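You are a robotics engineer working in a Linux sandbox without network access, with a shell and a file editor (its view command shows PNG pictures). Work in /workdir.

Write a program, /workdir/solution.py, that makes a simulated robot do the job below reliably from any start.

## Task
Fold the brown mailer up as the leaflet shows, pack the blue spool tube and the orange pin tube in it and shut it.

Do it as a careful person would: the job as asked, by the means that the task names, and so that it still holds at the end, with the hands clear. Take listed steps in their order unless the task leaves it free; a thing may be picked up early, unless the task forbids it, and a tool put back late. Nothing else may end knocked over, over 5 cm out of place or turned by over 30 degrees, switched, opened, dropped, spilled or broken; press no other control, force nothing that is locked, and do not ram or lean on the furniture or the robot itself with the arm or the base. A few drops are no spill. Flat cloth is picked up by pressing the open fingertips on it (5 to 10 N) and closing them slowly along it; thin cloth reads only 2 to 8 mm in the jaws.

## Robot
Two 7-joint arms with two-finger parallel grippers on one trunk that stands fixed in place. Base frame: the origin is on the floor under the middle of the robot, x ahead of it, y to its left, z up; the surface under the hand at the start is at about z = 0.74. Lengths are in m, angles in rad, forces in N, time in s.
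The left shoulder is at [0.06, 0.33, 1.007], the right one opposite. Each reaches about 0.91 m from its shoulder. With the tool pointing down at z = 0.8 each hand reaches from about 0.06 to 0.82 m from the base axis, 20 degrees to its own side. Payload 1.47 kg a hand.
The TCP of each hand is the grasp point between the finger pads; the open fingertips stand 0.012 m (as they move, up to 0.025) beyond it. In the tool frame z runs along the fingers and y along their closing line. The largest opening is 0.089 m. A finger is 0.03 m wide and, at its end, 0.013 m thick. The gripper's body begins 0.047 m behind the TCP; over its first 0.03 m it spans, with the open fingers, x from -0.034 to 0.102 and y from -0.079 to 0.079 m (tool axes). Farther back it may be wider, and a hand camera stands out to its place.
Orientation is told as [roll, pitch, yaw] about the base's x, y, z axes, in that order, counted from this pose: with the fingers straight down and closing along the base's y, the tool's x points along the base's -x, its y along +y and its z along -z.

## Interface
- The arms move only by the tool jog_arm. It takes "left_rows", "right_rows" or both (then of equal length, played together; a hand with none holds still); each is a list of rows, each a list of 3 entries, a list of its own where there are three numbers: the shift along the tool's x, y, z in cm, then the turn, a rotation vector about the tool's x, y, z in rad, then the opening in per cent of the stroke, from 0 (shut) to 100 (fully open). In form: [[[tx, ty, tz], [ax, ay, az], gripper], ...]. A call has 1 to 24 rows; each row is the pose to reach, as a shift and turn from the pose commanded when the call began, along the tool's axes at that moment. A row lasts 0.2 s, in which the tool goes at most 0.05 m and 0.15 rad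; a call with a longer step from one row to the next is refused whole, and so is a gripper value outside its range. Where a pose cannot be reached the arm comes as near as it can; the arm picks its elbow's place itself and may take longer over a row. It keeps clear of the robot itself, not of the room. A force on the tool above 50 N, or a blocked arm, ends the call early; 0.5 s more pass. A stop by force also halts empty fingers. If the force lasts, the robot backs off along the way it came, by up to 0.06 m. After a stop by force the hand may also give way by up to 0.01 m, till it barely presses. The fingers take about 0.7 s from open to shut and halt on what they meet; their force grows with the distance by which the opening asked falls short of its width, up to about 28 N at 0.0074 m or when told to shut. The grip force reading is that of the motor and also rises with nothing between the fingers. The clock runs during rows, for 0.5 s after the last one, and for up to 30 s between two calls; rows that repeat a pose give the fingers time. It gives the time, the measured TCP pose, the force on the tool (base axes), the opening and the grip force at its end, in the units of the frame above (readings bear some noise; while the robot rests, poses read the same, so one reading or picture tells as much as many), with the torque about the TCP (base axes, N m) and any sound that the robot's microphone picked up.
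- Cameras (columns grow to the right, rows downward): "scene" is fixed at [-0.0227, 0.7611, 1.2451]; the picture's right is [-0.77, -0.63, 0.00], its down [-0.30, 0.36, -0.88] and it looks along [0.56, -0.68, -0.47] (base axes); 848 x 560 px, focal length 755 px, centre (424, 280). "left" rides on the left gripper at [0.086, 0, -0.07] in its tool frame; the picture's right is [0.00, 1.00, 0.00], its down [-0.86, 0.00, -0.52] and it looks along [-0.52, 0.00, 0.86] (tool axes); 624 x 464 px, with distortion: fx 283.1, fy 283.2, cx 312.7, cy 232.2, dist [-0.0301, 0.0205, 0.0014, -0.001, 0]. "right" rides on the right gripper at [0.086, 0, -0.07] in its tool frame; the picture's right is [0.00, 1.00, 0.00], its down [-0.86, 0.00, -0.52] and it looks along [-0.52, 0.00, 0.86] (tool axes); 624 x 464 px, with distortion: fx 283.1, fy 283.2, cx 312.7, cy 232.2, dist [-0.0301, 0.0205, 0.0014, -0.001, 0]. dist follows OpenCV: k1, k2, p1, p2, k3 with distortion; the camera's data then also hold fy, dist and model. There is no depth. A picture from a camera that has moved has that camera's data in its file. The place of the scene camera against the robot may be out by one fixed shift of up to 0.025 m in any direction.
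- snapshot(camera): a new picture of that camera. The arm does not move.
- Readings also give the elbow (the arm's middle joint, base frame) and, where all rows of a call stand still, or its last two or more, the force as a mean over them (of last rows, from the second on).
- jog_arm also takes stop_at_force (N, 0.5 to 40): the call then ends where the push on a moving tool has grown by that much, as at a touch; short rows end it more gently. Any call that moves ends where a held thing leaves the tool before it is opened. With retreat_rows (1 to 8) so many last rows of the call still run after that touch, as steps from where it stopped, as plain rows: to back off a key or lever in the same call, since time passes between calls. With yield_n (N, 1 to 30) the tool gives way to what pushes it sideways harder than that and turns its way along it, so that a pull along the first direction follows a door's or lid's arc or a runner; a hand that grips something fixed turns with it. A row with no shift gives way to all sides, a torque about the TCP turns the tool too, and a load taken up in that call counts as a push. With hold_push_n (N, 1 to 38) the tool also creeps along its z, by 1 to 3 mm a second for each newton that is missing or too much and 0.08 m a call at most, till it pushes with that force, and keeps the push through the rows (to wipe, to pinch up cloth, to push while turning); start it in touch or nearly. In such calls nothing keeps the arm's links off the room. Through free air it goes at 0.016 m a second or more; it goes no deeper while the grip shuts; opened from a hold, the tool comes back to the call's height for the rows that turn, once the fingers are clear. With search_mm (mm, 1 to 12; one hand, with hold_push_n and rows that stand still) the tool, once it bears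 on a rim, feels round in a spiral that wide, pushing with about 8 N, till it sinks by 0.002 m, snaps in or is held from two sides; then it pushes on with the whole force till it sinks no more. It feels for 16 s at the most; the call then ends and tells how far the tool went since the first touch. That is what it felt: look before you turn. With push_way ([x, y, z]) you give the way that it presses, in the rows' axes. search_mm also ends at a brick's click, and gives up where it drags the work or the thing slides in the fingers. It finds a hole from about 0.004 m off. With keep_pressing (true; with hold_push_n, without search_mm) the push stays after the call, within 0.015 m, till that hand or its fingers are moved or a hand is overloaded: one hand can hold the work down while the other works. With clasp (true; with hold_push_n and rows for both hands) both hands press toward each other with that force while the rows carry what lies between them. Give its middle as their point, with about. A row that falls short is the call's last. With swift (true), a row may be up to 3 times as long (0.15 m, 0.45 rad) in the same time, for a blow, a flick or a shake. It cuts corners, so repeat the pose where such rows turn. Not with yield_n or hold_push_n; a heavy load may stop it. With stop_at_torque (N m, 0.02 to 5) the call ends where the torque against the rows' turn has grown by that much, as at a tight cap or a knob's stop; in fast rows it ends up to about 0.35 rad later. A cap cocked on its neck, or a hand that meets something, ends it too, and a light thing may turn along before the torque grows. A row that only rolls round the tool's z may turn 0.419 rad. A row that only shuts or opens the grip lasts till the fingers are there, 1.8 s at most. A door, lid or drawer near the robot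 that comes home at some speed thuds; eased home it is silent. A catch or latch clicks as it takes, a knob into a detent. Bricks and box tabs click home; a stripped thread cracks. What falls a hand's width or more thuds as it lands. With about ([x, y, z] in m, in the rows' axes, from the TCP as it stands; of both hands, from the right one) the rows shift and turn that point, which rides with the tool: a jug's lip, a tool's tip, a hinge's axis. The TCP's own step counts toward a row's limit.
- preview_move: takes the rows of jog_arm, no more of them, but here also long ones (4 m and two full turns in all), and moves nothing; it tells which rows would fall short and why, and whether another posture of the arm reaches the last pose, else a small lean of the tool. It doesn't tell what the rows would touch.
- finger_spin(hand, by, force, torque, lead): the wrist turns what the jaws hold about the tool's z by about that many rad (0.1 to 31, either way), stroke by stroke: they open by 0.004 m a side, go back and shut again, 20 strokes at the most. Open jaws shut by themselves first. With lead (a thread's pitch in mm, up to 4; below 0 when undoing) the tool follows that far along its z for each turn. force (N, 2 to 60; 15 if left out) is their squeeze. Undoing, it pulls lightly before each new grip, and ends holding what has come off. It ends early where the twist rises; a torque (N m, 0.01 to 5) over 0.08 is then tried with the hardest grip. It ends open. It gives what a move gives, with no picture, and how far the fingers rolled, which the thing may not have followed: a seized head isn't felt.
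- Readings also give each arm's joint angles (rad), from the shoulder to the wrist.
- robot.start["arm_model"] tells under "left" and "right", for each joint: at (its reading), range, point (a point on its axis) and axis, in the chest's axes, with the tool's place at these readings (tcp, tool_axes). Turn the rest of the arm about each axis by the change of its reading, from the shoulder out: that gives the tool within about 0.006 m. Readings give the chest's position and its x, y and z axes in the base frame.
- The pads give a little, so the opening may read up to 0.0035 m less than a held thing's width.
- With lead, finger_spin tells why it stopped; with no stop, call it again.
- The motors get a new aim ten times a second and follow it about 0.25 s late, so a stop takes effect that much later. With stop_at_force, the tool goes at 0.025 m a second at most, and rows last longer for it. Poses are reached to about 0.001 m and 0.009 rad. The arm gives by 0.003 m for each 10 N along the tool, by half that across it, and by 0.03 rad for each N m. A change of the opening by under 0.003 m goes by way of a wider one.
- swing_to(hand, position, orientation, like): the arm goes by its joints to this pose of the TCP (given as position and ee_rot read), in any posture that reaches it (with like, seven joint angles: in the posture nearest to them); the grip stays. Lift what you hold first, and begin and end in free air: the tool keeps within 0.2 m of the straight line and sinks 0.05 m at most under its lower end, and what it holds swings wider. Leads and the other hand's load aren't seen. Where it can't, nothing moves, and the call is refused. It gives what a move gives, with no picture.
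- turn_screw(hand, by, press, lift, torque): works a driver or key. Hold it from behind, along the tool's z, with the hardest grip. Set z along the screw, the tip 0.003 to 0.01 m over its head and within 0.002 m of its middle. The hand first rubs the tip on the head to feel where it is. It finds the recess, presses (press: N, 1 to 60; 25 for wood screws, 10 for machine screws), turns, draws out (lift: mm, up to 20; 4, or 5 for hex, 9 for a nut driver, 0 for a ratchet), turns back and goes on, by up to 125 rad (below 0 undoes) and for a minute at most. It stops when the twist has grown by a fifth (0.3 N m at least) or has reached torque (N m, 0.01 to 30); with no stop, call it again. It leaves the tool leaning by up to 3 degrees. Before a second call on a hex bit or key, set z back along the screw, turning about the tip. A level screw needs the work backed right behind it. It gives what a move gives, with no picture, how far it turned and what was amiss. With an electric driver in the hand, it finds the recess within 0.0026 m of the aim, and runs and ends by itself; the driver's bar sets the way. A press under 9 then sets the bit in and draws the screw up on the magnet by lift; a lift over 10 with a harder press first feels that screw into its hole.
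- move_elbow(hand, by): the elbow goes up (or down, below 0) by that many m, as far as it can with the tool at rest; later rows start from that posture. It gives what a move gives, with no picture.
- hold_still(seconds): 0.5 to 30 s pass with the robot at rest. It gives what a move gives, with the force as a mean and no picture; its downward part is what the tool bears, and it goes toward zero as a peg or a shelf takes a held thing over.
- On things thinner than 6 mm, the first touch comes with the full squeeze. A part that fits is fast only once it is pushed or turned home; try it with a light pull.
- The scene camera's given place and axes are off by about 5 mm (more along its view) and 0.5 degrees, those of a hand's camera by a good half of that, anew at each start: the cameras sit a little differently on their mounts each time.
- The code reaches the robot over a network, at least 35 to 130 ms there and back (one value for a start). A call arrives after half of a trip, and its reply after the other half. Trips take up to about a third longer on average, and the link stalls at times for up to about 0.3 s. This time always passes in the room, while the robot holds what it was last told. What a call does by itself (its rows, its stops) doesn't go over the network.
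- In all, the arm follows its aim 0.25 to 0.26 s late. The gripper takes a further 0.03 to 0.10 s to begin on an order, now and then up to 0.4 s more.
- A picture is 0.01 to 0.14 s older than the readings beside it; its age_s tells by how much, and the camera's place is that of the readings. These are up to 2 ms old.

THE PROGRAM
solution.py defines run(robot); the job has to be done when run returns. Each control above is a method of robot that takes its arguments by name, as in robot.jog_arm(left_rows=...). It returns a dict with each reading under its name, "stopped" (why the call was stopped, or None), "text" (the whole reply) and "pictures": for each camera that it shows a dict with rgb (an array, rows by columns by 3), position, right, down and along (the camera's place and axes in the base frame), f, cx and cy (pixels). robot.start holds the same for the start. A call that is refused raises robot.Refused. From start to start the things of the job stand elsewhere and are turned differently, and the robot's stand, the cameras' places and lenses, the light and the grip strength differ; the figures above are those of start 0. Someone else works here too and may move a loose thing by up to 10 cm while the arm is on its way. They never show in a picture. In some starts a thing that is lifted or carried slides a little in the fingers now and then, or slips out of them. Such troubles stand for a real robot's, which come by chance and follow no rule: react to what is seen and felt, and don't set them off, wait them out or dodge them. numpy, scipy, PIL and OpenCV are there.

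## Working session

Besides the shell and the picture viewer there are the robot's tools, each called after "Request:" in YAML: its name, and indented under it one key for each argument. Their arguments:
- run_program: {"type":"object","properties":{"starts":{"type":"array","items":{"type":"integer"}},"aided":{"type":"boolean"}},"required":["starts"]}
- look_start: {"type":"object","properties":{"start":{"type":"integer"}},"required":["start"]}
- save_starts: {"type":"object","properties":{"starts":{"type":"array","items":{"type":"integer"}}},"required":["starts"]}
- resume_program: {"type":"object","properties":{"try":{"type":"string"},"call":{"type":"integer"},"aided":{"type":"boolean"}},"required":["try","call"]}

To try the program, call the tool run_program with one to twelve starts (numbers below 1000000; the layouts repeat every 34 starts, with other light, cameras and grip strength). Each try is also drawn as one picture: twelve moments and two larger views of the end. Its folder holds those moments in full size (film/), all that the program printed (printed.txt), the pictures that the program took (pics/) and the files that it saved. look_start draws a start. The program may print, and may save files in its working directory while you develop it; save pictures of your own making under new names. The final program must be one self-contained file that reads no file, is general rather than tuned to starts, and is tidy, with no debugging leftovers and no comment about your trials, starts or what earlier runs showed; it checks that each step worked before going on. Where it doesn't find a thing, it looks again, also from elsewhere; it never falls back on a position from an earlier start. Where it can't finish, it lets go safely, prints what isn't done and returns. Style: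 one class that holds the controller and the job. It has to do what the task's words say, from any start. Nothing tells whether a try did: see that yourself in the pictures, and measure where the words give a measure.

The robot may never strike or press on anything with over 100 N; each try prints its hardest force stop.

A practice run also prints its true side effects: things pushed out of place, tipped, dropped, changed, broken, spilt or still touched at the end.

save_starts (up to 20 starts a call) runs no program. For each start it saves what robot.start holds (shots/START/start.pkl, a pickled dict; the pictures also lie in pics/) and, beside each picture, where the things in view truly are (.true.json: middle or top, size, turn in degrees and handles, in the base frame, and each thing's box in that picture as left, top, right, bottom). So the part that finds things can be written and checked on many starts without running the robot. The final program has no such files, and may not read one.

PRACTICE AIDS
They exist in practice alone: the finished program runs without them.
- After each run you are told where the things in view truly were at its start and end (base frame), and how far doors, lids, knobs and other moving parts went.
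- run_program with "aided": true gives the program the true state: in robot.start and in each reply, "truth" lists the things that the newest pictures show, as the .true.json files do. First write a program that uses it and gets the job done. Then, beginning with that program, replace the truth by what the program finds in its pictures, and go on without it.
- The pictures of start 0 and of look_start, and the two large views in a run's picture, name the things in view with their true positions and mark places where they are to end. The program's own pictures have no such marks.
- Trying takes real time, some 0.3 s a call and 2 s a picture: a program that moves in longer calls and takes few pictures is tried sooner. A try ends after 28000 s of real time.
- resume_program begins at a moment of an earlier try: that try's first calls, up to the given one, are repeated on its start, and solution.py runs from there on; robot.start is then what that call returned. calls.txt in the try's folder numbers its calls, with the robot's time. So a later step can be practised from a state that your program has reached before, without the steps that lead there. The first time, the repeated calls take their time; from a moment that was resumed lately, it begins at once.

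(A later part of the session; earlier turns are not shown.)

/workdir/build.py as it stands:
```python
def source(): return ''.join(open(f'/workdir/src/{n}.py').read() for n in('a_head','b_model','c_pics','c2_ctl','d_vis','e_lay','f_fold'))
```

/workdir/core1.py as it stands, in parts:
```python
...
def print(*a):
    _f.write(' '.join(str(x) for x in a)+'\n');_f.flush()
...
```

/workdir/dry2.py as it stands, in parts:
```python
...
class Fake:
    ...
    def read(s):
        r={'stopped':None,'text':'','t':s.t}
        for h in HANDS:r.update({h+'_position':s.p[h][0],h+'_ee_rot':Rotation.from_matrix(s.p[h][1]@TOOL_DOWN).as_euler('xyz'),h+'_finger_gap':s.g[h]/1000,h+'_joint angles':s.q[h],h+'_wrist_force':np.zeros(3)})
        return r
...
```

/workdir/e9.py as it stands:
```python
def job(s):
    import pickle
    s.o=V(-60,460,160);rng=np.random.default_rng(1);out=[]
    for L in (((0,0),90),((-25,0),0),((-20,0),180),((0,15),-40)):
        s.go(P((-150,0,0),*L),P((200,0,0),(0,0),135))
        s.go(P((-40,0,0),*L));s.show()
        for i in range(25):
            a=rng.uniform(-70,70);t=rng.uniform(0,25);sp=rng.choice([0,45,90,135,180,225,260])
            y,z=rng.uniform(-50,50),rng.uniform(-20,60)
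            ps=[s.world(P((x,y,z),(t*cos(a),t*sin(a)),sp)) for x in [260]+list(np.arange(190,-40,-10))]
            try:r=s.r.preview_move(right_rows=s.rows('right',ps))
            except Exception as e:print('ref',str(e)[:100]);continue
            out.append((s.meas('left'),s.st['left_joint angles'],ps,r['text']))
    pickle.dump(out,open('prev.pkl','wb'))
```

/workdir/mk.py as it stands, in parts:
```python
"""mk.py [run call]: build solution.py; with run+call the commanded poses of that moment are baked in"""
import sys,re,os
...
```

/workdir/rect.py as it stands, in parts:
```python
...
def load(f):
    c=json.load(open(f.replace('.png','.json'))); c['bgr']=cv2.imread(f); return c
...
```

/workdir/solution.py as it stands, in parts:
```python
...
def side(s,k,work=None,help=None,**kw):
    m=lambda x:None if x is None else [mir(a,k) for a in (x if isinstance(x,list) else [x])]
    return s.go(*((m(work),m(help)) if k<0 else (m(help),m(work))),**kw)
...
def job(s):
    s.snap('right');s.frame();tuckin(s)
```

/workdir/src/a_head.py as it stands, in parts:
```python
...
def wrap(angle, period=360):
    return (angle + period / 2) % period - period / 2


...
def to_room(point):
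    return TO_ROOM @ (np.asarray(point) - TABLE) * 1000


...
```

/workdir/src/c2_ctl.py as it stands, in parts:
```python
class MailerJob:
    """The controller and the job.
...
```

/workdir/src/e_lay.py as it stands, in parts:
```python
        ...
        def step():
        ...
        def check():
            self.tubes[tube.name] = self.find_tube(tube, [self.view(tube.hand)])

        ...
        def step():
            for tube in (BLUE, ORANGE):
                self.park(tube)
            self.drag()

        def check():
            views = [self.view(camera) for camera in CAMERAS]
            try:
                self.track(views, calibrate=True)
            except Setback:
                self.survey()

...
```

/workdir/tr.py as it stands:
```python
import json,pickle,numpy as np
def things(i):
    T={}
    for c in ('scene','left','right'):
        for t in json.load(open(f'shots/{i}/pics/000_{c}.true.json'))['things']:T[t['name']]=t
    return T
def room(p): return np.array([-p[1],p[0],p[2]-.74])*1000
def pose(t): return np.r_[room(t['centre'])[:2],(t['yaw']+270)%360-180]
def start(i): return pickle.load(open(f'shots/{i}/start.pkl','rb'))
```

```bash
cd /workdir; cat core1.py | head -120; cat dry2.py | head -80; tail -5 runs/041*/calls.txt; cat runs/041*/printed.txt | head; ls runs/041*/pics | head; python3 -c "
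import json;d=json.load(open('shots/25/pics/000_scene.true.json'));print([ (t['name'],t.get('now')) for t in d['things']])"
```

```text
import numpy as np,time
T0=time.time()
from scipy.spatial.transform import Rotation as Rot
R0=np.diag([-1.,1.,-1.])
def rv(v): return Rot.from_rotvec(np.asarray(v,float)).as_matrix()
def Rx(d): return rv([np.radians(d),0,0])
def Ry(d): return rv([0,np.radians(d),0])
def Rz(d): return rv([0,0,np.radians(d)])
def V(*a): return np.array(a,float)
def sin(d): return np.sin(np.radians(d))
def cos(d): return np.cos(np.radians(d))
def tipz(gap): return 12+55*(np.sqrt(1-((gap/2-8.94)/55)**2)-0.7643)
def rot(lean,spin): return rv(np.radians([-lean[1],lean[0],0]))@Rz(spin-180)@R0
def P(tip,lean,spin,gap=0,off=(0,0,0)):
    """pose vector: finger tip (mm), lean of the body (deg, x and y), camera azimuth, gap (mm)"""
    return np.r_[V(*tip)-rot(lean,spin)@V(*off),lean,spin,gap]
W=Rz(90)
H=('left','right')
np.set_printoptions(suppress=True,linewidth=200)
_f=open('log.txt','w')
def print(*a):
    _f.write(' '.join(str(x) for x in a)+'\n');_f.flush()
_q=open('q.txt','w')
LO=np.array([-3.054,-2.024,-3.054,-0.052,-3.054,-1.658,-3.054]);HI=np.array([3.054,2.059,3.054,3.159,3.054,3.106,3.054])
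OFF=np.array([[0,0,0],[0,0,0],[0,0,.293],[.0525,0,0],[-.0775,0,.3425],[0,0,0],[-.076,0,.097]])
def rz(a):c,s=np.cos(a),np.sin(a);return np.array([[c,-s,0],[s,c,0],[0,0,1.]])
def ry(a):c,s=np.cos(a),np.sin(a);return np.array([[c,0,s],[0,1.,0],[-s,0,c]])
def fk(h,q):
    sg=-1 if h=='left' else 1
    p=np.array([.06,-.33*sg,1.007]);R=np.eye(3);P=[];A=[];Rs=[]
    for j in range(7):
        p=p+R@OFF[j];P.append(p)
        A.append(R[:,1] if j%2 else R[:,2]*sg)
        R=R@(ry(q[j]) if j%2 else rz(sg*q[j]));Rs.append(R)
    return p+R[:,2]*.1498,R@np.diag([-1.,-1,1]),np.array(P),np.array(A),Rs
def ik(h,p,R,q,n=60,k=0.3):
    q=np.array(q,float)
    for i in range(n):
        t,Q,P,A,_=fk(h,q)
        e=np.r_[p-t,0.3*Rot.from_matrix(R@Q.T).as_rotvec()]
        J=np.vstack([np.cross(A,t-P).T,0.3*A.T])
        Ji=J.T@np.linalg.inv(J@J.T+1e-5*np.eye(6))
        g=np.zeros(7);g[2]=-q[2]*k
        d=Ji@e+(np.eye(7)-Ji@J)@g
        d*=min(1,0.3/(abs(d).max()+1e-9));q=np.clip(q+d,LO,HI)
        if abs(d).max()<2e-4:break
    t,Q,P,A,_=fk(h,q)
    return q,np.linalg.norm(p-t)+0.3*Rot.from_matrix(R@Q.T).magnitude()
class Stop(Exception):pass
class C:
    def __init__(s,robot):
        s.r=robot;s.st=robot.start;s.A={};s.at={};s.T={};s.truth(s.st);s.o=V(0,0,0);s.yaw=0
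        for h,k in zip(H,(1,-1)):
            q=s.st[h+'_joint angles'];d=W@(V(*s.st[h+'_position'])-V(.06,.33*k,0))
            s.at[h]=s.meas(h,np.degrees(np.arctan2(d[1],d[0])+k*q[6]))
            if s.at[h][6]<2:s.at[h][6]=0
        for h,a in (AT or {}).items():s.at[h]=V(*a)
        _q.write(repr({'t':s.st['t'],'rows':{h:[s.at[h].tolist()] for h in H}})+'\n')
    def truth(s,st):
        t=st.get('truth') or []
        if isinstance(t,dict):t=t.get('things',[])
        new={x['name'].replace('brown mailer ',''):x for x in t};s.T.update(new);return new
    def where(s,n='brown mailer'):
        m=s.T[n];return W@(V(*m['centre'])-V(0,0,.74))*1000,(m['yaw']+270)%360-180
    def frame(s):
        s.o,s.yaw=s.where();s.o[2]=0
    def snap(s,cam='scene',tag=''):
        r=s.r.snapshot(camera=cam);n=s.truth(r)
        ab=lambda k:''.join(w[0] for w in k.split())
        m=n.get('brown mailer')
        if m:p,y=s.where();m=np.round(Rz(-s.yaw)@(p-s.o)),y-s.yaw,m.get('tilt')
        print('  SNAP',tag,cam[0],m,' '.join(f"{ab(k)}={x['now']:.0f}" for k,x in sorted(n.items()) if 'now' in x and abs(x['now'])>1.5))
        return r
    def meas(s,h,near=None):
        R=W@Rot.from_euler('xyz',s.st[h+'_ee_rot']).as_matrix()@R0;gap=min(88.8,1000*s.st[h+'_finger_gap'])
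        p=W@(V(*s.st[h+'_position'])-V(0,0,.74))*1000+R[:,2]*tipz(gap)
        u=-R[:,2];n=np.hypot(u[0],u[1]);lean=u[:2]/max(n,1e-9)*np.degrees(np.arctan2(n,u[2]))
        x=rv(np.radians([lean[1],-lean[0],0]))@R[:,0];near=s.at[h][5] if near is None else near
        return np.r_[p,lean,near+(np.degrees(np.arctan2(x[1],x[0]))-near+180)%360-180,gap]
    def world(s,a):
        M=Rz(s.yaw);return np.r_[s.o+M@a[:3],M[:2,:2]@a[3:5],a[5]+s.yaw,a[6]]
    def local(s,a):
        M=Rz(-s.yaw);return np.r_[M@(a[:3]-s.o),M[:2,:2]@a[3:5],a[5]-s.yaw,a[6]]
    def now(s,h): return s.local(s.meas(h))
    def cmd(s,h): return s.local(s.at[h])
    def F(s,h): return Rz(-s.yaw)@W@V(*s.st[h+'_wrist_force'])
    def show(s,tag='',H=H):
        print(tag,'t',s.st['t'],f'({time.time()-T0:.0f})',' | '.join(f"{h[0]} {np.round(s.now(h)[:3],1)} F{np.round(s.F(h),1)}"+(f" gap{s.now(h)[6]:.1f}" if s.now(h)[6]>.8 else '') for h in H),(s.st['stopped'] or '')[:40],s.st.get('sound') or '')
    def tcp(s,a):
        R=rot(a[3:5],a[5]);return a[:3]-R[:,2]*tipz(a[6]),R
    def rows(s,h,L):
        p,R=s.tcp(s.at[h]);out=[]
        for a in L:
            q,Q=s.tcp(a);out.append([(R.T@(q-p)/10).tolist(),Rot.from_matrix(R.T@Q).as_rotvec().tolist(),float(np.clip(a[6]/.888,0,100))])
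        return out
    def go(s,left=None,right=None,v=40,w=7.5,hold=0,soft=False,free=False,**kw):
        ways={h:[s.world(a) for a in (x if isinstance(x,list) else [x])] for h,x in (('left',left),('right',right)) if x is not None}
        rows={h:[] for h in ways};last={h:s.at[h] for h in ways}
        for i in range(max(map(len,ways.values()))):
            nxt={h:x[min(i,len(x)-1)] for h,x in ways.items()};k=1
            for h in ways:
                (p,R),(q,Q)=s.tcp(last[h]),s.tcp(nxt[h]);d=nxt[h]-last[h]
                k=max(k,int(max(np.linalg.norm(q-p)/v,np.linalg.norm(d[:3])/v,(np.linalg.norm(d[3:5])**2+d[5]**2)**.5/w,abs(d[6])/25))+1)
            for h in ways:rows[h]+=[last[h]+(nxt[h]-last[h])*j/k for j in range(1,k+1)]
            last=nxt
        for h in ways: rows[h]+=[rows[h][-1]]*hold
        for a in range(0,len(rows[h]),24):
            s.st=s.r.jog_arm(**{h+'_rows':s.rows(h,rows[h][a:a+24]) for h in ways},**kw)
            for h in ways:s.at[h]=rows[h][a:a+24][-1]
            _q.write(repr({'t':s.st['t'],'rows':{h:np.round(rows[h][a:a+24],2).tolist() for h in ways},'q':{h:list(s.st[h+'_joint angles']) for h in H},'el':{h:list(s.st[h+'_elbow']) for h in H}})+'\n');_q.flush()
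            extra=[l for l in s.st['text'].split('\n') if not l.startswith(('t:','left_','right_','chest','left joints','right joints','hardest','stops so'))]
            if extra: print('   >>',[e[:170] for e in extra])
            short=any('out of reach' in e for e in extra)
            if 'hold_push_n' in kw or s.st['stopped'] or short:
                for h in ways:s.at[h]=np.r_[s.meas(h)[:6],s.at[h][6]]
                _q.write(repr({'t':s.st['t'],'rows':{h:[s.at[h].tolist()] for h in ways}})+'\n')
            if s.st['stopped'] or short:
                if not soft:s.show('STOP');s.snap();raise Stop
                return s.st['stopped'] or 'short'
    def posture(s,h,a):
"""dry2.py full|lay starts... : the real program against a kinematic stand-in"""
import sys,build,tr,geo,pickle
exec(build.source())
np.set_printoptions(precision=0,suppress=True,linewidth=200)
c1={};exec(open('core1.py').read().replace("_f=open('log.txt','w')","").replace("_q=open('q.txt','w')",""),c1)
EDGE={i:390 for i in(2,7,11,13,24,30)};EDGE.update({i:440 for i in(3,6,9,10,20,21,23,26,29,31,33)})
WALL=[480,635,645,645,485,490,545,640,635,685,535,690,635,590,630,535,535,540,635,685,690,540,585,590,700,590,640,625,650,500,645,630,635,595]
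SHORT=dict(zip(MODEL.names[1:],'fw bw lid tuck lfe lbe lw lo lt li rfe rbe rw ro rt ri'.split()))
def segd(a,b,c,d):
    u=np.linspace(0,1,8)[:,None];return np.linalg.norm((a+(b-a)*u)[:,None]-(c+(d-c)*u)[None],axis=2).min()
class Fake:
    class Refused(Exception):pass
    def __init__(s,i):
        s.start=tr.start(i);s.i=i;s.q={h:np.array(s.start[h+'_joint angles']) for h in HANDS};s.t=0;s.notes={}
        s.p={h:(np.array(s.start[h+'_position']),TOOL_DOWN.copy()) for h in HANDS};s.g={h:OPEN for h in HANDS}
    def read(s):
        r={'stopped':None,'text':'','t':s.t}
        for h in HANDS:r.update({h+'_position':s.p[h][0],h+'_ee_rot':Rotation.from_matrix(s.p[h][1]@TOOL_DOWN).as_euler('xyz'),h+'_finger_gap':s.g[h]/1000,h+'_joint angles':s.q[h],h+'_wrist_force':np.zeros(3)})
        return r
    def note(s,k,v,mx=False):
        f=sys._getframe();n=[]
        while f:
            if f.f_code.co_filename=='<string>' and f.f_code.co_name not in('jog','move','swing','reach','achieve','crease','<lambda>','run','bring'):n.append(f'{f.f_code.co_name}:{f.f_lineno}')
            f=f.f_back
        d=s.notes.setdefault((n+['survey'])[0]+(' R' if s.job.side=='right' else ''),{});d[k]=(max if mx else min)(d.get(k,v),v)
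    def check(s,hands,box):
        J={h:forward(h,s.q[h]) for h in HANDS};ps={h:(to_room(J[h][0]),TO_ROOM@J[h][1],s.g[h]/.888) for h in HANDS};job=s.job
        for h in hands:
            m=np.minimum(s.q[h]-JOINT_LOW,JOINT_HIGH-s.q[h]);j=m.argmin()
            if m[j]<.15:s.note(f'{h[0]}q{j+1}',round(m[j],2))
            P=geo.hpts(ps[h]);x=max(-1000*J[h][2][3:,1].min()+65,P[:,0].max())
            if WALL[s.i]-x<25:s.note(h[0]+'wall',round(WALL[s.i]-x))
            if job.clear is not None:
                Q=P-np.c_[0*P[:,0],np.minimum(P[:,2],265)*.73-15,0*P[:,0]];Q=Q[Q[:,2]<280];c=((Q[:,:2]-GRID[0,0,:2])/CELL).astype(int).clip(0,(339,169))
                if s.leaf[c[:,1],c[:,0]].any():s.note(h[0]+'LEAF',1)
            for t in (BLUE,ORANGE):
                if t.name in job.tubes and not(h==t.hand and job.busy is t):
                    pl=job.tubes[t.name];Q=(P-np.r_[pl[:2],13])@turn_z(pl[2]);d=(abs(Q)-(t.length/2,13,13)).max(1).min()
                    if d<15 and pl[3]==0:s.note(h[0]+t.name[:4],round(d))
            if box and P[:,2].min()<8:s.note(h[0]+'LOW',round(P[:,2].min()))
            if job.state[3:].any() or box:
                M=turn_z(-job.state[2]);p=(M@(ps[h][0]-np.r_[job.state[:2],0]),M@ps[h][1],ps[h][2]);A={SHORT[n]:a for n,a in zip(MODEL.names[1:],job.state[3:])}
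                if box and job.state[3:].any():
                    for d,n,part in geo.clear(p,A,lim=10)[:1]:s.note(f'{h[0]}-{n}-{part}',d)
        if np.linalg.norm(ps['left'][0]-ps['right'][0])<300:
            d=geo.hh(ps['left'],ps['right'])
            if d[0]<12:s.note('hh',round(d[0]))
        A,B=J['left'][2],J['right'][2];d=min(segd(A[i],A[k],B[j],B[l]) for i,k in((3,4),(5,6)) for j,l in((3,4),(5,6)))
        if d<.125:s.note('arms',round(d,2))
    def jog_arm(s,left_rows=None,right_rows=None,**kw):
        R={h:r for h,r in(('left',left_rows),('right',right_rows)) if r};p0=dict(s.p);n=len(left_rows or right_rows);assert n<=24;last=dict(p0)
        for i in range(n):
            for h,r in R.items():
                new=(p0[h][0]+p0[h][1]@r[i][0]/100,p0[h][1]@Rotation.from_rotvec(r[i][1]).as_matrix())
                assert np.linalg.norm(new[0]-s.p[h][0])<.05 and Rotation.from_matrix(new[1]@s.p[h][1].T).magnitude()<.15
                s.p[h]=new;s.g[h]=r[i][2]*.888
            if i==n-1 or any(np.linalg.norm(s.p[h][0]-last[h][0])>.025 or abs(s.p[h][1]-last[h][1]).max()>.15 for h in R):
                for h in R:
                    s.q[h],e=c1['ik'](h,*s.p[h],s.q[h],k=0,n=10)
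                    if e>.002:s.note(h[0]+'REACH',round(e*1000),True)
                last=dict(s.p);s.check(R,False)
        s.t+=n*.2+.6;return s.read()
    def swing_to(s,hand,position,orientation,like):
        q0=s.q[hand];s.p[hand]=(np.array(position),Rotation.from_euler('xyz',orientation).as_matrix()@TOOL_DOWN)
        e=np.linalg.norm(forward(hand,like)[0]-position)
        if e>.002:s.note(hand[0]+'REACH',round(e*1000),True)
        if abs(q0[2])>.8 and s.t>9:s.note(hand[0]+'drift',round(q0[2],2));s.note('q',str(np.round(q0*100))+str(s.job.state[3:]))
        for u in np.linspace(0,1,9)[1:]:s.q[hand]=q0+(np.array(like)-q0)*u;s.check([hand],True)
        s.t+=1.5+abs(like-q0).max();return s.read()
    def hold_still(s,seconds):s.t+=seconds;return s.read()
class Dry(MailerJob):
    busy=None;n=0
    def view(s,camera,picture=None): return MailerJob.view(s,camera,picture) if picture else None
    def survey(s):
        i=s.robot.i;T=tr.things(i);st,s.mounts=pickle.load(open('flatfit.pkl','rb'))[i];s.state=st*np.r_[1,1,1,np.zeros(16)]
        vs=[s.view(c,s.robot.start['pictures'][c]) for c in CAMERAS];s.true={t.name:np.r_[tr.pose(T[t.name]),0] for t in(BLUE,ORANGE)}
        xs,ys=GRID[0,:,0],GRID[:,0,1];rect=((GRID[...,0]<WALL[i])&(GRID[...,0]>WALL[i]-1200)&(GRID[...,1]>EDGE.get(i,340))).astype('u1')
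        seen=np.any([sample(v.free,project(v,GRID)[0])>.9 for v in vs],0);tab=cells_showing(vs,*TABLE_TINT)
        non=rect&seen&(1-tab)&(1-(cells_showing(vs,0,0)&grown(mailer_footprint(s.state),5,5)))&(GRID[...,1]>640)
        non=cv2.morphologyEx(non.astype('u1'),cv2.MORPH_OPEN,np.ones((9,21),'u1'));s.robot.leaf=leaf=np.maximum.accumulate(non&(abs(GRID[...,0]-WALL[i]+620)<260),0)
345 513.5 s jog_arm
346 515.5 s jog_arm
347 515.6 s snapshot
348 536.2 s hold_still
349 536.3 s snapshot
363_right.json
363_right.png
364_right.json
364_right.png
366_right.json
366_right.png
370_scene.json
370_scene.png
372_scene.json
372_scene.png
[('brown mailer', None), ('blue spool tube', None), ('brown mailer inside', None), ('orange pin tube', None), ('brown mailer left inner wall', -0.0), ('brown mailer left wall top', -0.0), ('brown mailer left back ear', 0.0), ('brown mailer left outer wall', -0.0), ('brown mailer left lid wing', 0.0), ('brown mailer right front ear', -0.0), ('brown mailer right wall top', -0.0), ('brown mailer right outer wall', -0.0), ('brown mailer right inner wall', -0.0), ('brown mailer front wall', 0.0), ('brown mailer left front ear', -0.0), ('brown mailer back wall', -0.0)]
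```

```bash
cd /workdir; python3 -c "
import tr
N=set()
for i in range(34): N|=set(tr.things(i))
print(sorted(N))
T=tr.things(25)
for k in ('brown mailer','blue spool tube','brown mailer inside','brown mailer lid'):print(T.get(k))
s=tr.start(25);print(s.keys());print(s['pictures']['left'].keys())
"; cat runs/041*/pics/363_right.json | head -c 600; sed -n 120,200p core1.py; tail -30 runs/041*/log.txt | cut -c1-200
```

```text
['blue spool tube', 'brown mailer', 'brown mailer back wall', 'brown mailer front wall', 'brown mailer inside', 'brown mailer left back ear', 'brown mailer left front ear', 'brown mailer left inner wall', 'brown mailer left lid wing', 'brown mailer left outer wall', 'brown mailer left wall top', 'brown mailer lid', 'brown mailer right back ear', 'brown mailer right front ear', 'brown mailer right inner wall', 'brown mailer right lid wing', 'brown mailer right outer wall', 'brown mailer right wall top', 'brown mailer tuck flap', 'leaflet', 'orange pin tube']
{'name': 'brown mailer', 'centre': [0.514, -0.014, 0.741], 'size': [0.176, 0.103, 0.003], 'yaw': -81.0, 'tilt': 0, 'foot_top_z': [0.74, 0.743], 'box': [359, 156, 493, 241]}
{'name': 'blue spool tube', 'centre': [0.513, 0.349, 0.753], 'size': [0.11, 0.026, 0.026], 'yaw': -176.0, 'tilt': 0, 'foot_top_z': [0.74, 0.766]}
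{'name': 'brown mailer inside', 'top': [0.518, -0.013, 0.743], 'size': [0.132, 0.076], 'yaw': -81.0}
None
dict_keys(['stopped', 'text', 't', 'left_position', 'left_ee_rot', 'left_wrist_force', 'left_wrist_torque', 'left_finger_gap', 'left_grip_force', 'left_joint angles', 'left_elbow', 'right_position', 'right_ee_rot', 'right_wrist_force', 'right_wrist_torque', 'right_finger_gap', 'right_grip_force', 'right_joint angles', 'right_elbow', 'chest position', 'chest axes', 'pictures', 'arm_model'])
dict_keys(['position', 'right', 'down', 'along', 'f', 'cx', 'cy', 'fy', 'dist', 'model', 'age_s', 'rgb'])
{"position": [0.4789, -0.1844, 0.8564], "right": [-1.0, -0.0021, -0.0019], "down": [-0.0028, 0.6262, 0.7797], "along": [-0.0005, 0.7797, -0.6262], "f": 283.1, "cx": 312.7, "cy": 232.2, "fy": 283.2, "dist": [-0.0301, 0.0205, 0.0014, -0.001, 0], "model": "radial", "age_s": 0.025}    def posture(s,h,a):
        p,R=s.tcp(a);p=W.T@p/1000+V(0,0,.74);R=W.T@R;k=1 if h=='left' else -1
        d=W@(p-V(.06,.33*k,0));c=np.degrees(np.arctan2(d[1],d[0]))
        return (p,R)+ik(h,p,R,[k*np.radians(c-90),0,0,2,0,1.,k*np.radians(a[5]-c)],k=.3)
    def swing(s,h,a):
        a=s.world(a);a[6]=s.at[h][6];p,R,q,e=s.posture(h,a);t=s.st['t']
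        s.st=s.r.swing_to(hand=h,position=p.tolist(),orientation=Rot.from_matrix(R@R0).as_euler('xyz').tolist(),like=q.tolist());s.at[h]=a
        _q.write(repr({'t':s.st['t'],'rows':{h:[a.tolist()]}})+'\n')
        if abs(s.meas(h)-a)[:6].max()>1.5 or s.st['stopped']:print('  swing',h,np.round(s.meas(h)-a,1),s.st['stopped'])
def run(robot):
    s=C(robot)
    try:job(s)
    except Stop:pass
def touch(pt,n,lean,spin,gap=0,deep=0):
    """pose with the finger tips against the plane through pt with normal n"""
    R=rot(lean,spin);m=R.T@V(*n);G=gap/2
    d=14.2*abs(m[0])+max((G+7)*abs(m[1]),(G+12.7)*abs(m[1])+5*m[2])
    return np.r_[V(*pt)+V(*n)*(d-deep),lean,spin,gap]
def up(a,z): return a+V(0,0,z,0,0,0,0)
def by(a,x=0,y=0,z=0): return a+V(x,y,z,0,0,0,0)
  SNAP  r (array([-25., 491.,   1.]), 0.0, 0) bw=88 fw=90 lbe=89 llw=91 lwt=89 rbe=90 rfe=90 riw=88 rlw=91 row=90 rwt=92 tf=35
hold t 477.3 (6) l [-123.7   33.7  181.4] F[ 0.4 -0.4 -0.5] gap24.0 | r [ 96.3 -13.2  58.1] F[ 1.5 -2.2 10.7]  
  SNAP  r (array([0., 0., 1.]), 0.0, 0) bw=88 fw=90 lbe=89 llw=91 lwt=89 rbe=90 rfe=90 riw=88 rlw=91 row=90 rwt=92 tf=35
(87, 55) t 485.1 (28) l [ 25.3  44.8 181.3] F[ 0.1 -1.   2.5] gap56.6 | r [ 96.3 -13.   58. ] F[ 1.6 -3.7 10.8]  
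  SNAP  s (array([0., 0., 1.]), 0.0, 0) bw=86 fw=90 liw=91 llw=91 lwt=89 l=3 rbe=90 rfe=90 riw=88 rlw=91 row=90 rwt=92 tf=65
(85, 85) t 487.0 (35) l [ 24.7  33.9 163.4] F[ 1.6 -0.8  3.1] gap56.6 | r [ 96.3 -12.9  58. ] F[ 1.3 -3.5 11.1]  
  SNAP  s (array([0., 0., 1.]), 0.0, 0) bw=86 fw=90 lbe=89 llw=91 lwt=89 l=6 rbe=90 rfe=90 riw=88 rlw=91 row=90 rwt=92 tf=88
(38, 86) t 490.9 (49) l [ 25.  -29.3 102.7] F[-1.  -1.6  1.7] gap54.1 | r [ 96.3 -12.7  58. ] F[ 0.9 -2.9  9.7]  
  SNAP  s (array([0., 0., 1.]), 0.0, 0) bw=91 fw=90 liw=91 llw=91 low=90 lwt=88 l=49 rfe=90 riw=88 rlw=91 row=90 rwt=92 tf=86
(35, 111) t 492.6 (56) l [ 24.8 -19.8  89.6] F[-0.2 -2.7  1.7] gap50.6 | r [ 96.3 -12.7  58. ] F[ 1.7 -2.9 10.8]  
  SNAP  s (array([0., 0., 1.]), 0.0, 0) bw=91 fw=90 liw=91 llw=91 low=90 lwt=88 l=54 rfe=90 riw=88 rlw=91 row=90 rwt=92 tf=108
(27, 112, 34) t 494.1 (62) l [ 24.9 -19.1  82.9] F[-0.2 -3.4  5.9] gap50.6 | r [ 96.3 -12.7  58. ] F[ 1.4 -1.3 11.3]  
  SNAP  s (array([0., 0., 1.]), 0.0, 0) bw=91 fw=90 liw=91 llw=91 low=90 lwt=88 l=58 rfe=90 riw=88 rlw=91 row=90 rwt=92 tf=112
(16, 103, 18) t 495.6 (68) l [ 23.8 -27.8  77.6] F[0.6 1.4 2. ] gap38.5 | r [ 95.8 -12.2  58. ] F[ 0.2 -2.1 10.7]  
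  SNAP  s (array([-1., -3.,  1.]), 2.0, 0) bw=91 fw=90 liw=91 llw=91 low=90 lwt=88 l=69 rfe=90 riw=88 rlw=91 row=90 rwt=92 tf=114
67.81707974270783 [ 25.37979035 -30.01775645  75.98135512 -12.         -19.         180.          36.18123953]
15 t 497.1 (74) l [ 25.4 -36.   76.7] F[-1.   2.5  2.2] gap52.8 | r [ 95.9 -12.2  58. ] F[ 0.5 -1.5 10.5]  
  SNAP  s (array([-1., -3.,  1.]), 2.0, 0) bw=91 fw=89 liw=91 llw=91 low=90 lwt=88 l=70 rfe=90 riw=88 rlw=91 row=90 rwt=92 tf=103
8 t 498.4 (79) l [ 25.4 -40.4  70.4] F[0.  0.4 0.7] gap52.5 | r [ 96.  -12.2  58. ] F[ 0.2 -2.5  9.4]  
  SNAP  s (array([-1., -3.,  1.]), 2.0, 0) bw=91 fw=89 liw=91 llw=91 low=90 lwt=88 l=80 rfe=90 riw=88 rlw=91 row=90 rwt=92 tf=98
0 t 499.9 (85) l [ 25.9 -41.6  65. ] F[0.6 0.4 3.6] gap52.5 | r [ 96.  -12.2  58. ] F[ 1.  -1.6 10.3]  
  SNAP  s (array([-1., -3.,  1.]), 2.0, 0) bw=91 fw=89 liw=91 llw=91 low=90 lwt=88 l=88 rfe=90 riw=88 rlw=91 row=90 rwt=92 tf=92
-4 t 501.2 (90) l [ 25.9 -41.8  61.7] F[-1.7  0.9  3.8] gap52.5 | r [ 96.  -12.1  58. ] F[ 1.4 -2.3  9.8]  
  SNAP  s (array([-1., -3.,  1.]), 2.0, 0) bw=91 fw=89 liw=91 llw=91 low=90 lwt=88 l=91 rfe=90 riw=88 rlw=91 row=90 rwt=92 tf=88
-7 t 502.5 (95) l [ 26.  -39.4  60.8] F[-1.2  1.1  7.7] gap52.9 | r [ 96.  -12.1  58. ] F[-0.2 -1.6  9.7]  
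  SNAP  s (array([-1., -3.,  1.]), 2.0, 0) bw=91 fw=89 liw=91 llw=91 low=90 lwt=88 l=91 rfe=90 riw=88 rlw=91 row=90 rwt=92 tf=88
  SNAP off s (array([-1., -3.,  1.]), 2.0, 0) bw=91 fw=89 liw=91 llw=91 low=90 lwt=88 l=91 rfe=90 riw=88 rlw=91 row=90 rwt=92 tf=88
  SNAP shut s (array([-1., -3.,  1.]), 2.0, 0) bw=91 fw=89 lbe=90 liw=91 llw=91 low=90 lwt=88 l=91 rfe=89 riw=88 rlw=91 row=90 rwt=92
  SNAP later s (array([-1., -3.,  1.]), 2.0, 0) bw=91 fw=89 lbe=90 liw=91 llw=91 low=90 lwt=88 l=91 rfe=89 riw=88 rlw=91 row=90 rwt=92
```

```bash
cd /workdir; cat > dev.py <<'EOF'


# ---------------------------------------------------------------- development wrapper
import pickle, time, traceback, sys, copy, builtins
np.set_printoptions(precision=1, suppress=True, linewidth=220)
_log = open("log.txt", "w"); _rec = open("rec.pkl", "wb")
def log(*a): _log.write(" ".join(str(x) for x in a) + "\n"); _log.flush()
def rec(kind, **d): pickle.dump(dict(kind=kind, **d), _rec); _rec.flush()
def print(*a): log("PRINT", *a); builtins.print(*a)
LONG = {"front": "front wall", "back": "back wall", "lid": "lid", "flap": "tuck flap"}
for _s in HANDS:
    LONG.update({f"{_s} {a}": f"{_s} {b}" for a, b in (("front ear", "front ear"), ("back ear", "back ear"), ("wing", "lid wing"), ("outer", "outer wall"), ("top", "wall top"), ("inner", "inner wall"))})
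SHORT = dict(zip(MODEL.names[1:], "fw bw lid tuck lfe lbe lw lo lt li rfe rbe rw ro rt ri".split()))
def f1(v): return "(" + " ".join(f"{x:.1f}" for x in v) + ")"
def f0(v): return "(" + " ".join(f"{x:.0f}" for x in v) + ")"
def where():
    f = sys._getframe(); n = []
    while f:
        if f.f_lineno < DEV_LINE and "solution" in f.f_code.co_filename + "solution" and f.f_globals.get("DEV_LINE") and f.f_code.co_name not in ("jog", "move", "swing", "reach", "<lambda>", "<listcomp>", "wait", "bring"):
            n.append(f"{f.f_code.co_name}:{f.f_lineno}")
        f = f.f_back
    return (n + ["?"])[0]
class Spy:
    def __init__(s, robot): s.r = robot; s.start = robot.start; s.Refused = robot.Refused; s.t = robot.start["t"]; s.T = {}; s.seen = {}; s.truth(robot.start)
    def truth(s, r):
        t = r.get("truth") or []
        if isinstance(t, dict): t = t.get("things", [])
        for x in t: s.T[x["name"]] = x; s.seen[x["name"]] = s.t
    def __getattr__(s, name):
        def call(**kw):
            try: r = getattr(s.r, name)(**kw)
            except s.Refused as e: log("  REFUSED", name, where(), str(e)[:200]); raise
            s.t = r.get("t", s.t)
            if name == "snapshot": s.truth(r); return r
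            if name == "preview_move": return r
            F = {h: TO_ROOM @ r[h + "_wrist_force"] for h in HANDS}
            extra = [l[:150] for l in r["text"].split("\n") if l and not l.startswith(("t:", "left_", "right_", "chest", "left joints", "right joints", "hardest", "stops so"))]
            rec("call", name=name, at=where(), kw=kw, r={k: v for k, v in r.items() if k not in ("pictures", "truth", "arm_model")}, side=s.job.side, state=s.job.state.copy())
            if extra or r["stopped"] or max(np.linalg.norm(f) for f in F.values()) > LOUD:
                log(f"   {s.t:.0f} {where()}", *(f"{h[0]}F{f0(F[h])} g{1000*r[h+'_finger_gap']:.1f}" for h in HANDS), r["stopped"] or "", *extra)
            return r
        return call
KEEP = "state mounts mounts_known tint aimed side holder tubes edge sides clear home stand".split()
class Dev(MailerJob):
    stage = 0; last = None
    def dump(s): rec("state", t=s.robot.t, stage=s.stage, d={k: copy.deepcopy(v) for k, v in s.__dict__.items() if k not in ("robot", "reading", "last", "stage")})
    def true_state(s):
        T = s.robot.T; out = np.full(len(s.state), np.nan); new = lambda n: n in T and s.robot.t - s.robot.seen[n] < 1.5
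        if new("brown mailer"): m = T["brown mailer"]; out[:3] = *to_room(m["centre"])[:2], (m["yaw"] + 270) % 360 - 180
        for i, n in enumerate(MODEL.names[1:]):
            if new("brown mailer " + LONG[n]): out[3 + i] = T["brown mailer " + LONG[n]]["now"]
        return out
    def report(s, tag):
        t = s.true_state(); d = s.state - t; d[2] = wrap(d[2]); tilt = s.robot.T.get("brown mailer", {}).get("tilt")
        log(f"  {tag} {s.robot.t:.0f} {f1(s.state[:3])} err{f1(d[:3])}" + (f" tilt{tilt}" if tilt else ""), f"sh{s.last.share:.2f}" if s.last else "",
            *(f"{SHORT[n]}={a:.0f}" + (f"/{b:.0f}" if abs(a - b) > 2.5 else "?" if np.isnan(b) and s.robot.T else "") for n, a, b in zip(MODEL.names[1:], s.state[3:], t[3:])
              if abs(a - b) > 2.5 or not (abs(a) < 2.5 or abs(a - 90) < 2.5)))
        rec("truth", t=s.robot.t, est=s.state.copy(), true=t)
    def fit(s, *a, **k): s.last = MailerJob.fit(s, *a, **k); return s.last
    def view(s, camera, picture=None):
        picture = picture or s.robot.snapshot(camera=camera)["pictures"][camera]
        rec("view", t=s.robot.t, camera=camera, at=where(), meta={k: v for k, v in picture.items() if k != "rgb"}, key=int(picture["rgb"].astype(np.int64).sum()),
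            reading={k: v for k, v in s.reading.items() if k not in ("pictures", "truth", "arm_model", "text")}, aimed=dict(s.aimed), mounts=s.mounts.copy(), tint=dict(s.tint),
            true=s.true_state(), things={k: v for k, v in s.robot.T.items() if "tube" in k})
        v = MailerJob.view(s, camera, picture); v.key = int(picture["rgb"].astype(np.int64).sum()); return v
    def track(s, views, guesses=({},), calibrate=False, **k):
        rec("track", t=s.robot.t, keys=[v.key for v in views], guesses=guesses, state=s.state.copy(), side=s.side, mounts=s.mounts.copy(), true=s.true_state(), calibrate=calibrate)
        try: return MailerJob.track(s, views, guesses, calibrate, **k)
        except Setback: log("  TRACK FAILED"); raise
        finally: s.report("track")
    def tube_in(s, views, tube, height=0):
        p = MailerJob.tube_in(s, views, tube, height); t = s.robot.T.get(tube.name)
        true = np.r_[to_room(t["centre"])[:2], t["yaw"] + 90, to_room(t["centre"])[2] - 13] if t else np.full(4, np.nan)
        d = None if p is None else p - true
        if d is not None: d[2] = wrap(d[2], 180)
        log(f"  tube {tube.name[:4]} {s.robot.t:.0f}", "".join(v.camera[0] for v in views), f0(true) if p is None else f0(p), "NONE" if p is None else "err" + f1(d), f"tilt{t['tilt']}" if t and t.get("tilt") else "")
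        return p
    def achieve(s, what, done, step, check, tries=3):
        def step2():
            s.dump(); log(f"> {getattr(step, '__qualname__', '').replace('MailerJob.', '').replace('.<locals>.step', '')} {s.side[0]} {s.robot.t:.0f}")
            try: step()
            except Setback as e: log("  SETBACK", str(e)[:150]); raise
        def check2(): check(); s.dump()
        return MailerJob.achieve(s, what, done, step2, check2, min(tries, TRIES) if tries <= 3 else tries)
    def map_table(s, *a):
        s.report("survey"); MailerJob.map_table(s, *a); log("  edge", s.edge, "sides", s.sides, "home", s.home, "mounts", *map(f1, s.mounts))
    def stages(s):
        def wrapped(i, name, stage):
            def go():
                s.stage = i; s.dump(); log(f"== {i} {name} t={s.robot.t:.0f} real={time.time() - T0:.0f}"); stage()
            return name, go
        return [wrapped(i, *x) for i, x in enumerate(MailerJob.stages(s))][s.stage:LAST + 1]
T0 = time.time()
def run(robot):
    spy = Spy(robot); job = spy.job = Dev(spy)
    if RESUME:
        import zlib, base64
        d = pickle.loads(zlib.decompress(base64.b64decode(RESUME))); job.__dict__.update(d["d"]); job.stage = d["stage"]
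    try:
        EXTRA(job) if EXTRA else job.run()
    except Exception:
        log(traceback.format_exc()); builtins.print("CRASH", traceback.format_exc()[-300:])
    job.dump(); log(f"== end t={spy.t:.0f} real={time.time() - T0:.0f}")
EOF
cat > mk2.py <<'EOF'
"""mk2.py [last=N] [tries=N] [loud=N] [from=RUN:T] [extra=file] | final : build solution.py"""
import sys,os,pickle,zlib,base64,build
o=dict(a.split('=') for a in sys.argv[1:] if '=' in a);src=build.source()
def records(run):
    with open(f'runs/{run}/rec.pkl','rb') as f:
        while True:
            try:yield pickle.load(f)
            except EOFError:return
if __name__=='__main__':
    if 'final' in sys.argv: open('solution.py','w').write(src);sys.exit()
    res=None
    if 'from' in o:
        run,t=o['from'].split(':');S=[r for r in records(run) if r['kind']=='state' and r['t']<=float(t)+.6][-1]
        calls=[l.split() for l in open(f'runs/{run}/calls.txt')];c=[x for x in calls if x[0].isdigit() and float(x[1])<=S['t']+.051][-1]
        print('resume',run,'t',S['t'],'stage',S['stage'],'call',c);res=base64.b64encode(zlib.compress(pickle.dumps(S))).decode()
    tail=f"\nDEV_LINE={src.count(chr(10))+1};LAST={o.get('last',99)};TRIES={o.get('tries',3)};LOUD={o.get('loud',24)};EXTRA=None\nRESUME={res!r}\n"
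    open('solution.py','w').write(src+tail+open('dev.py').read()+(open(o['extra']).read() if 'extra' in o else ''))
EOF
python3 mk2.py last=2 && python3 -c "import solution"; rm -f log.txt rec.pkl
```

```text
(no output)
```

```bash
cd /workdir; python3 mk2.py tries=2
```

```text
(no output)
```

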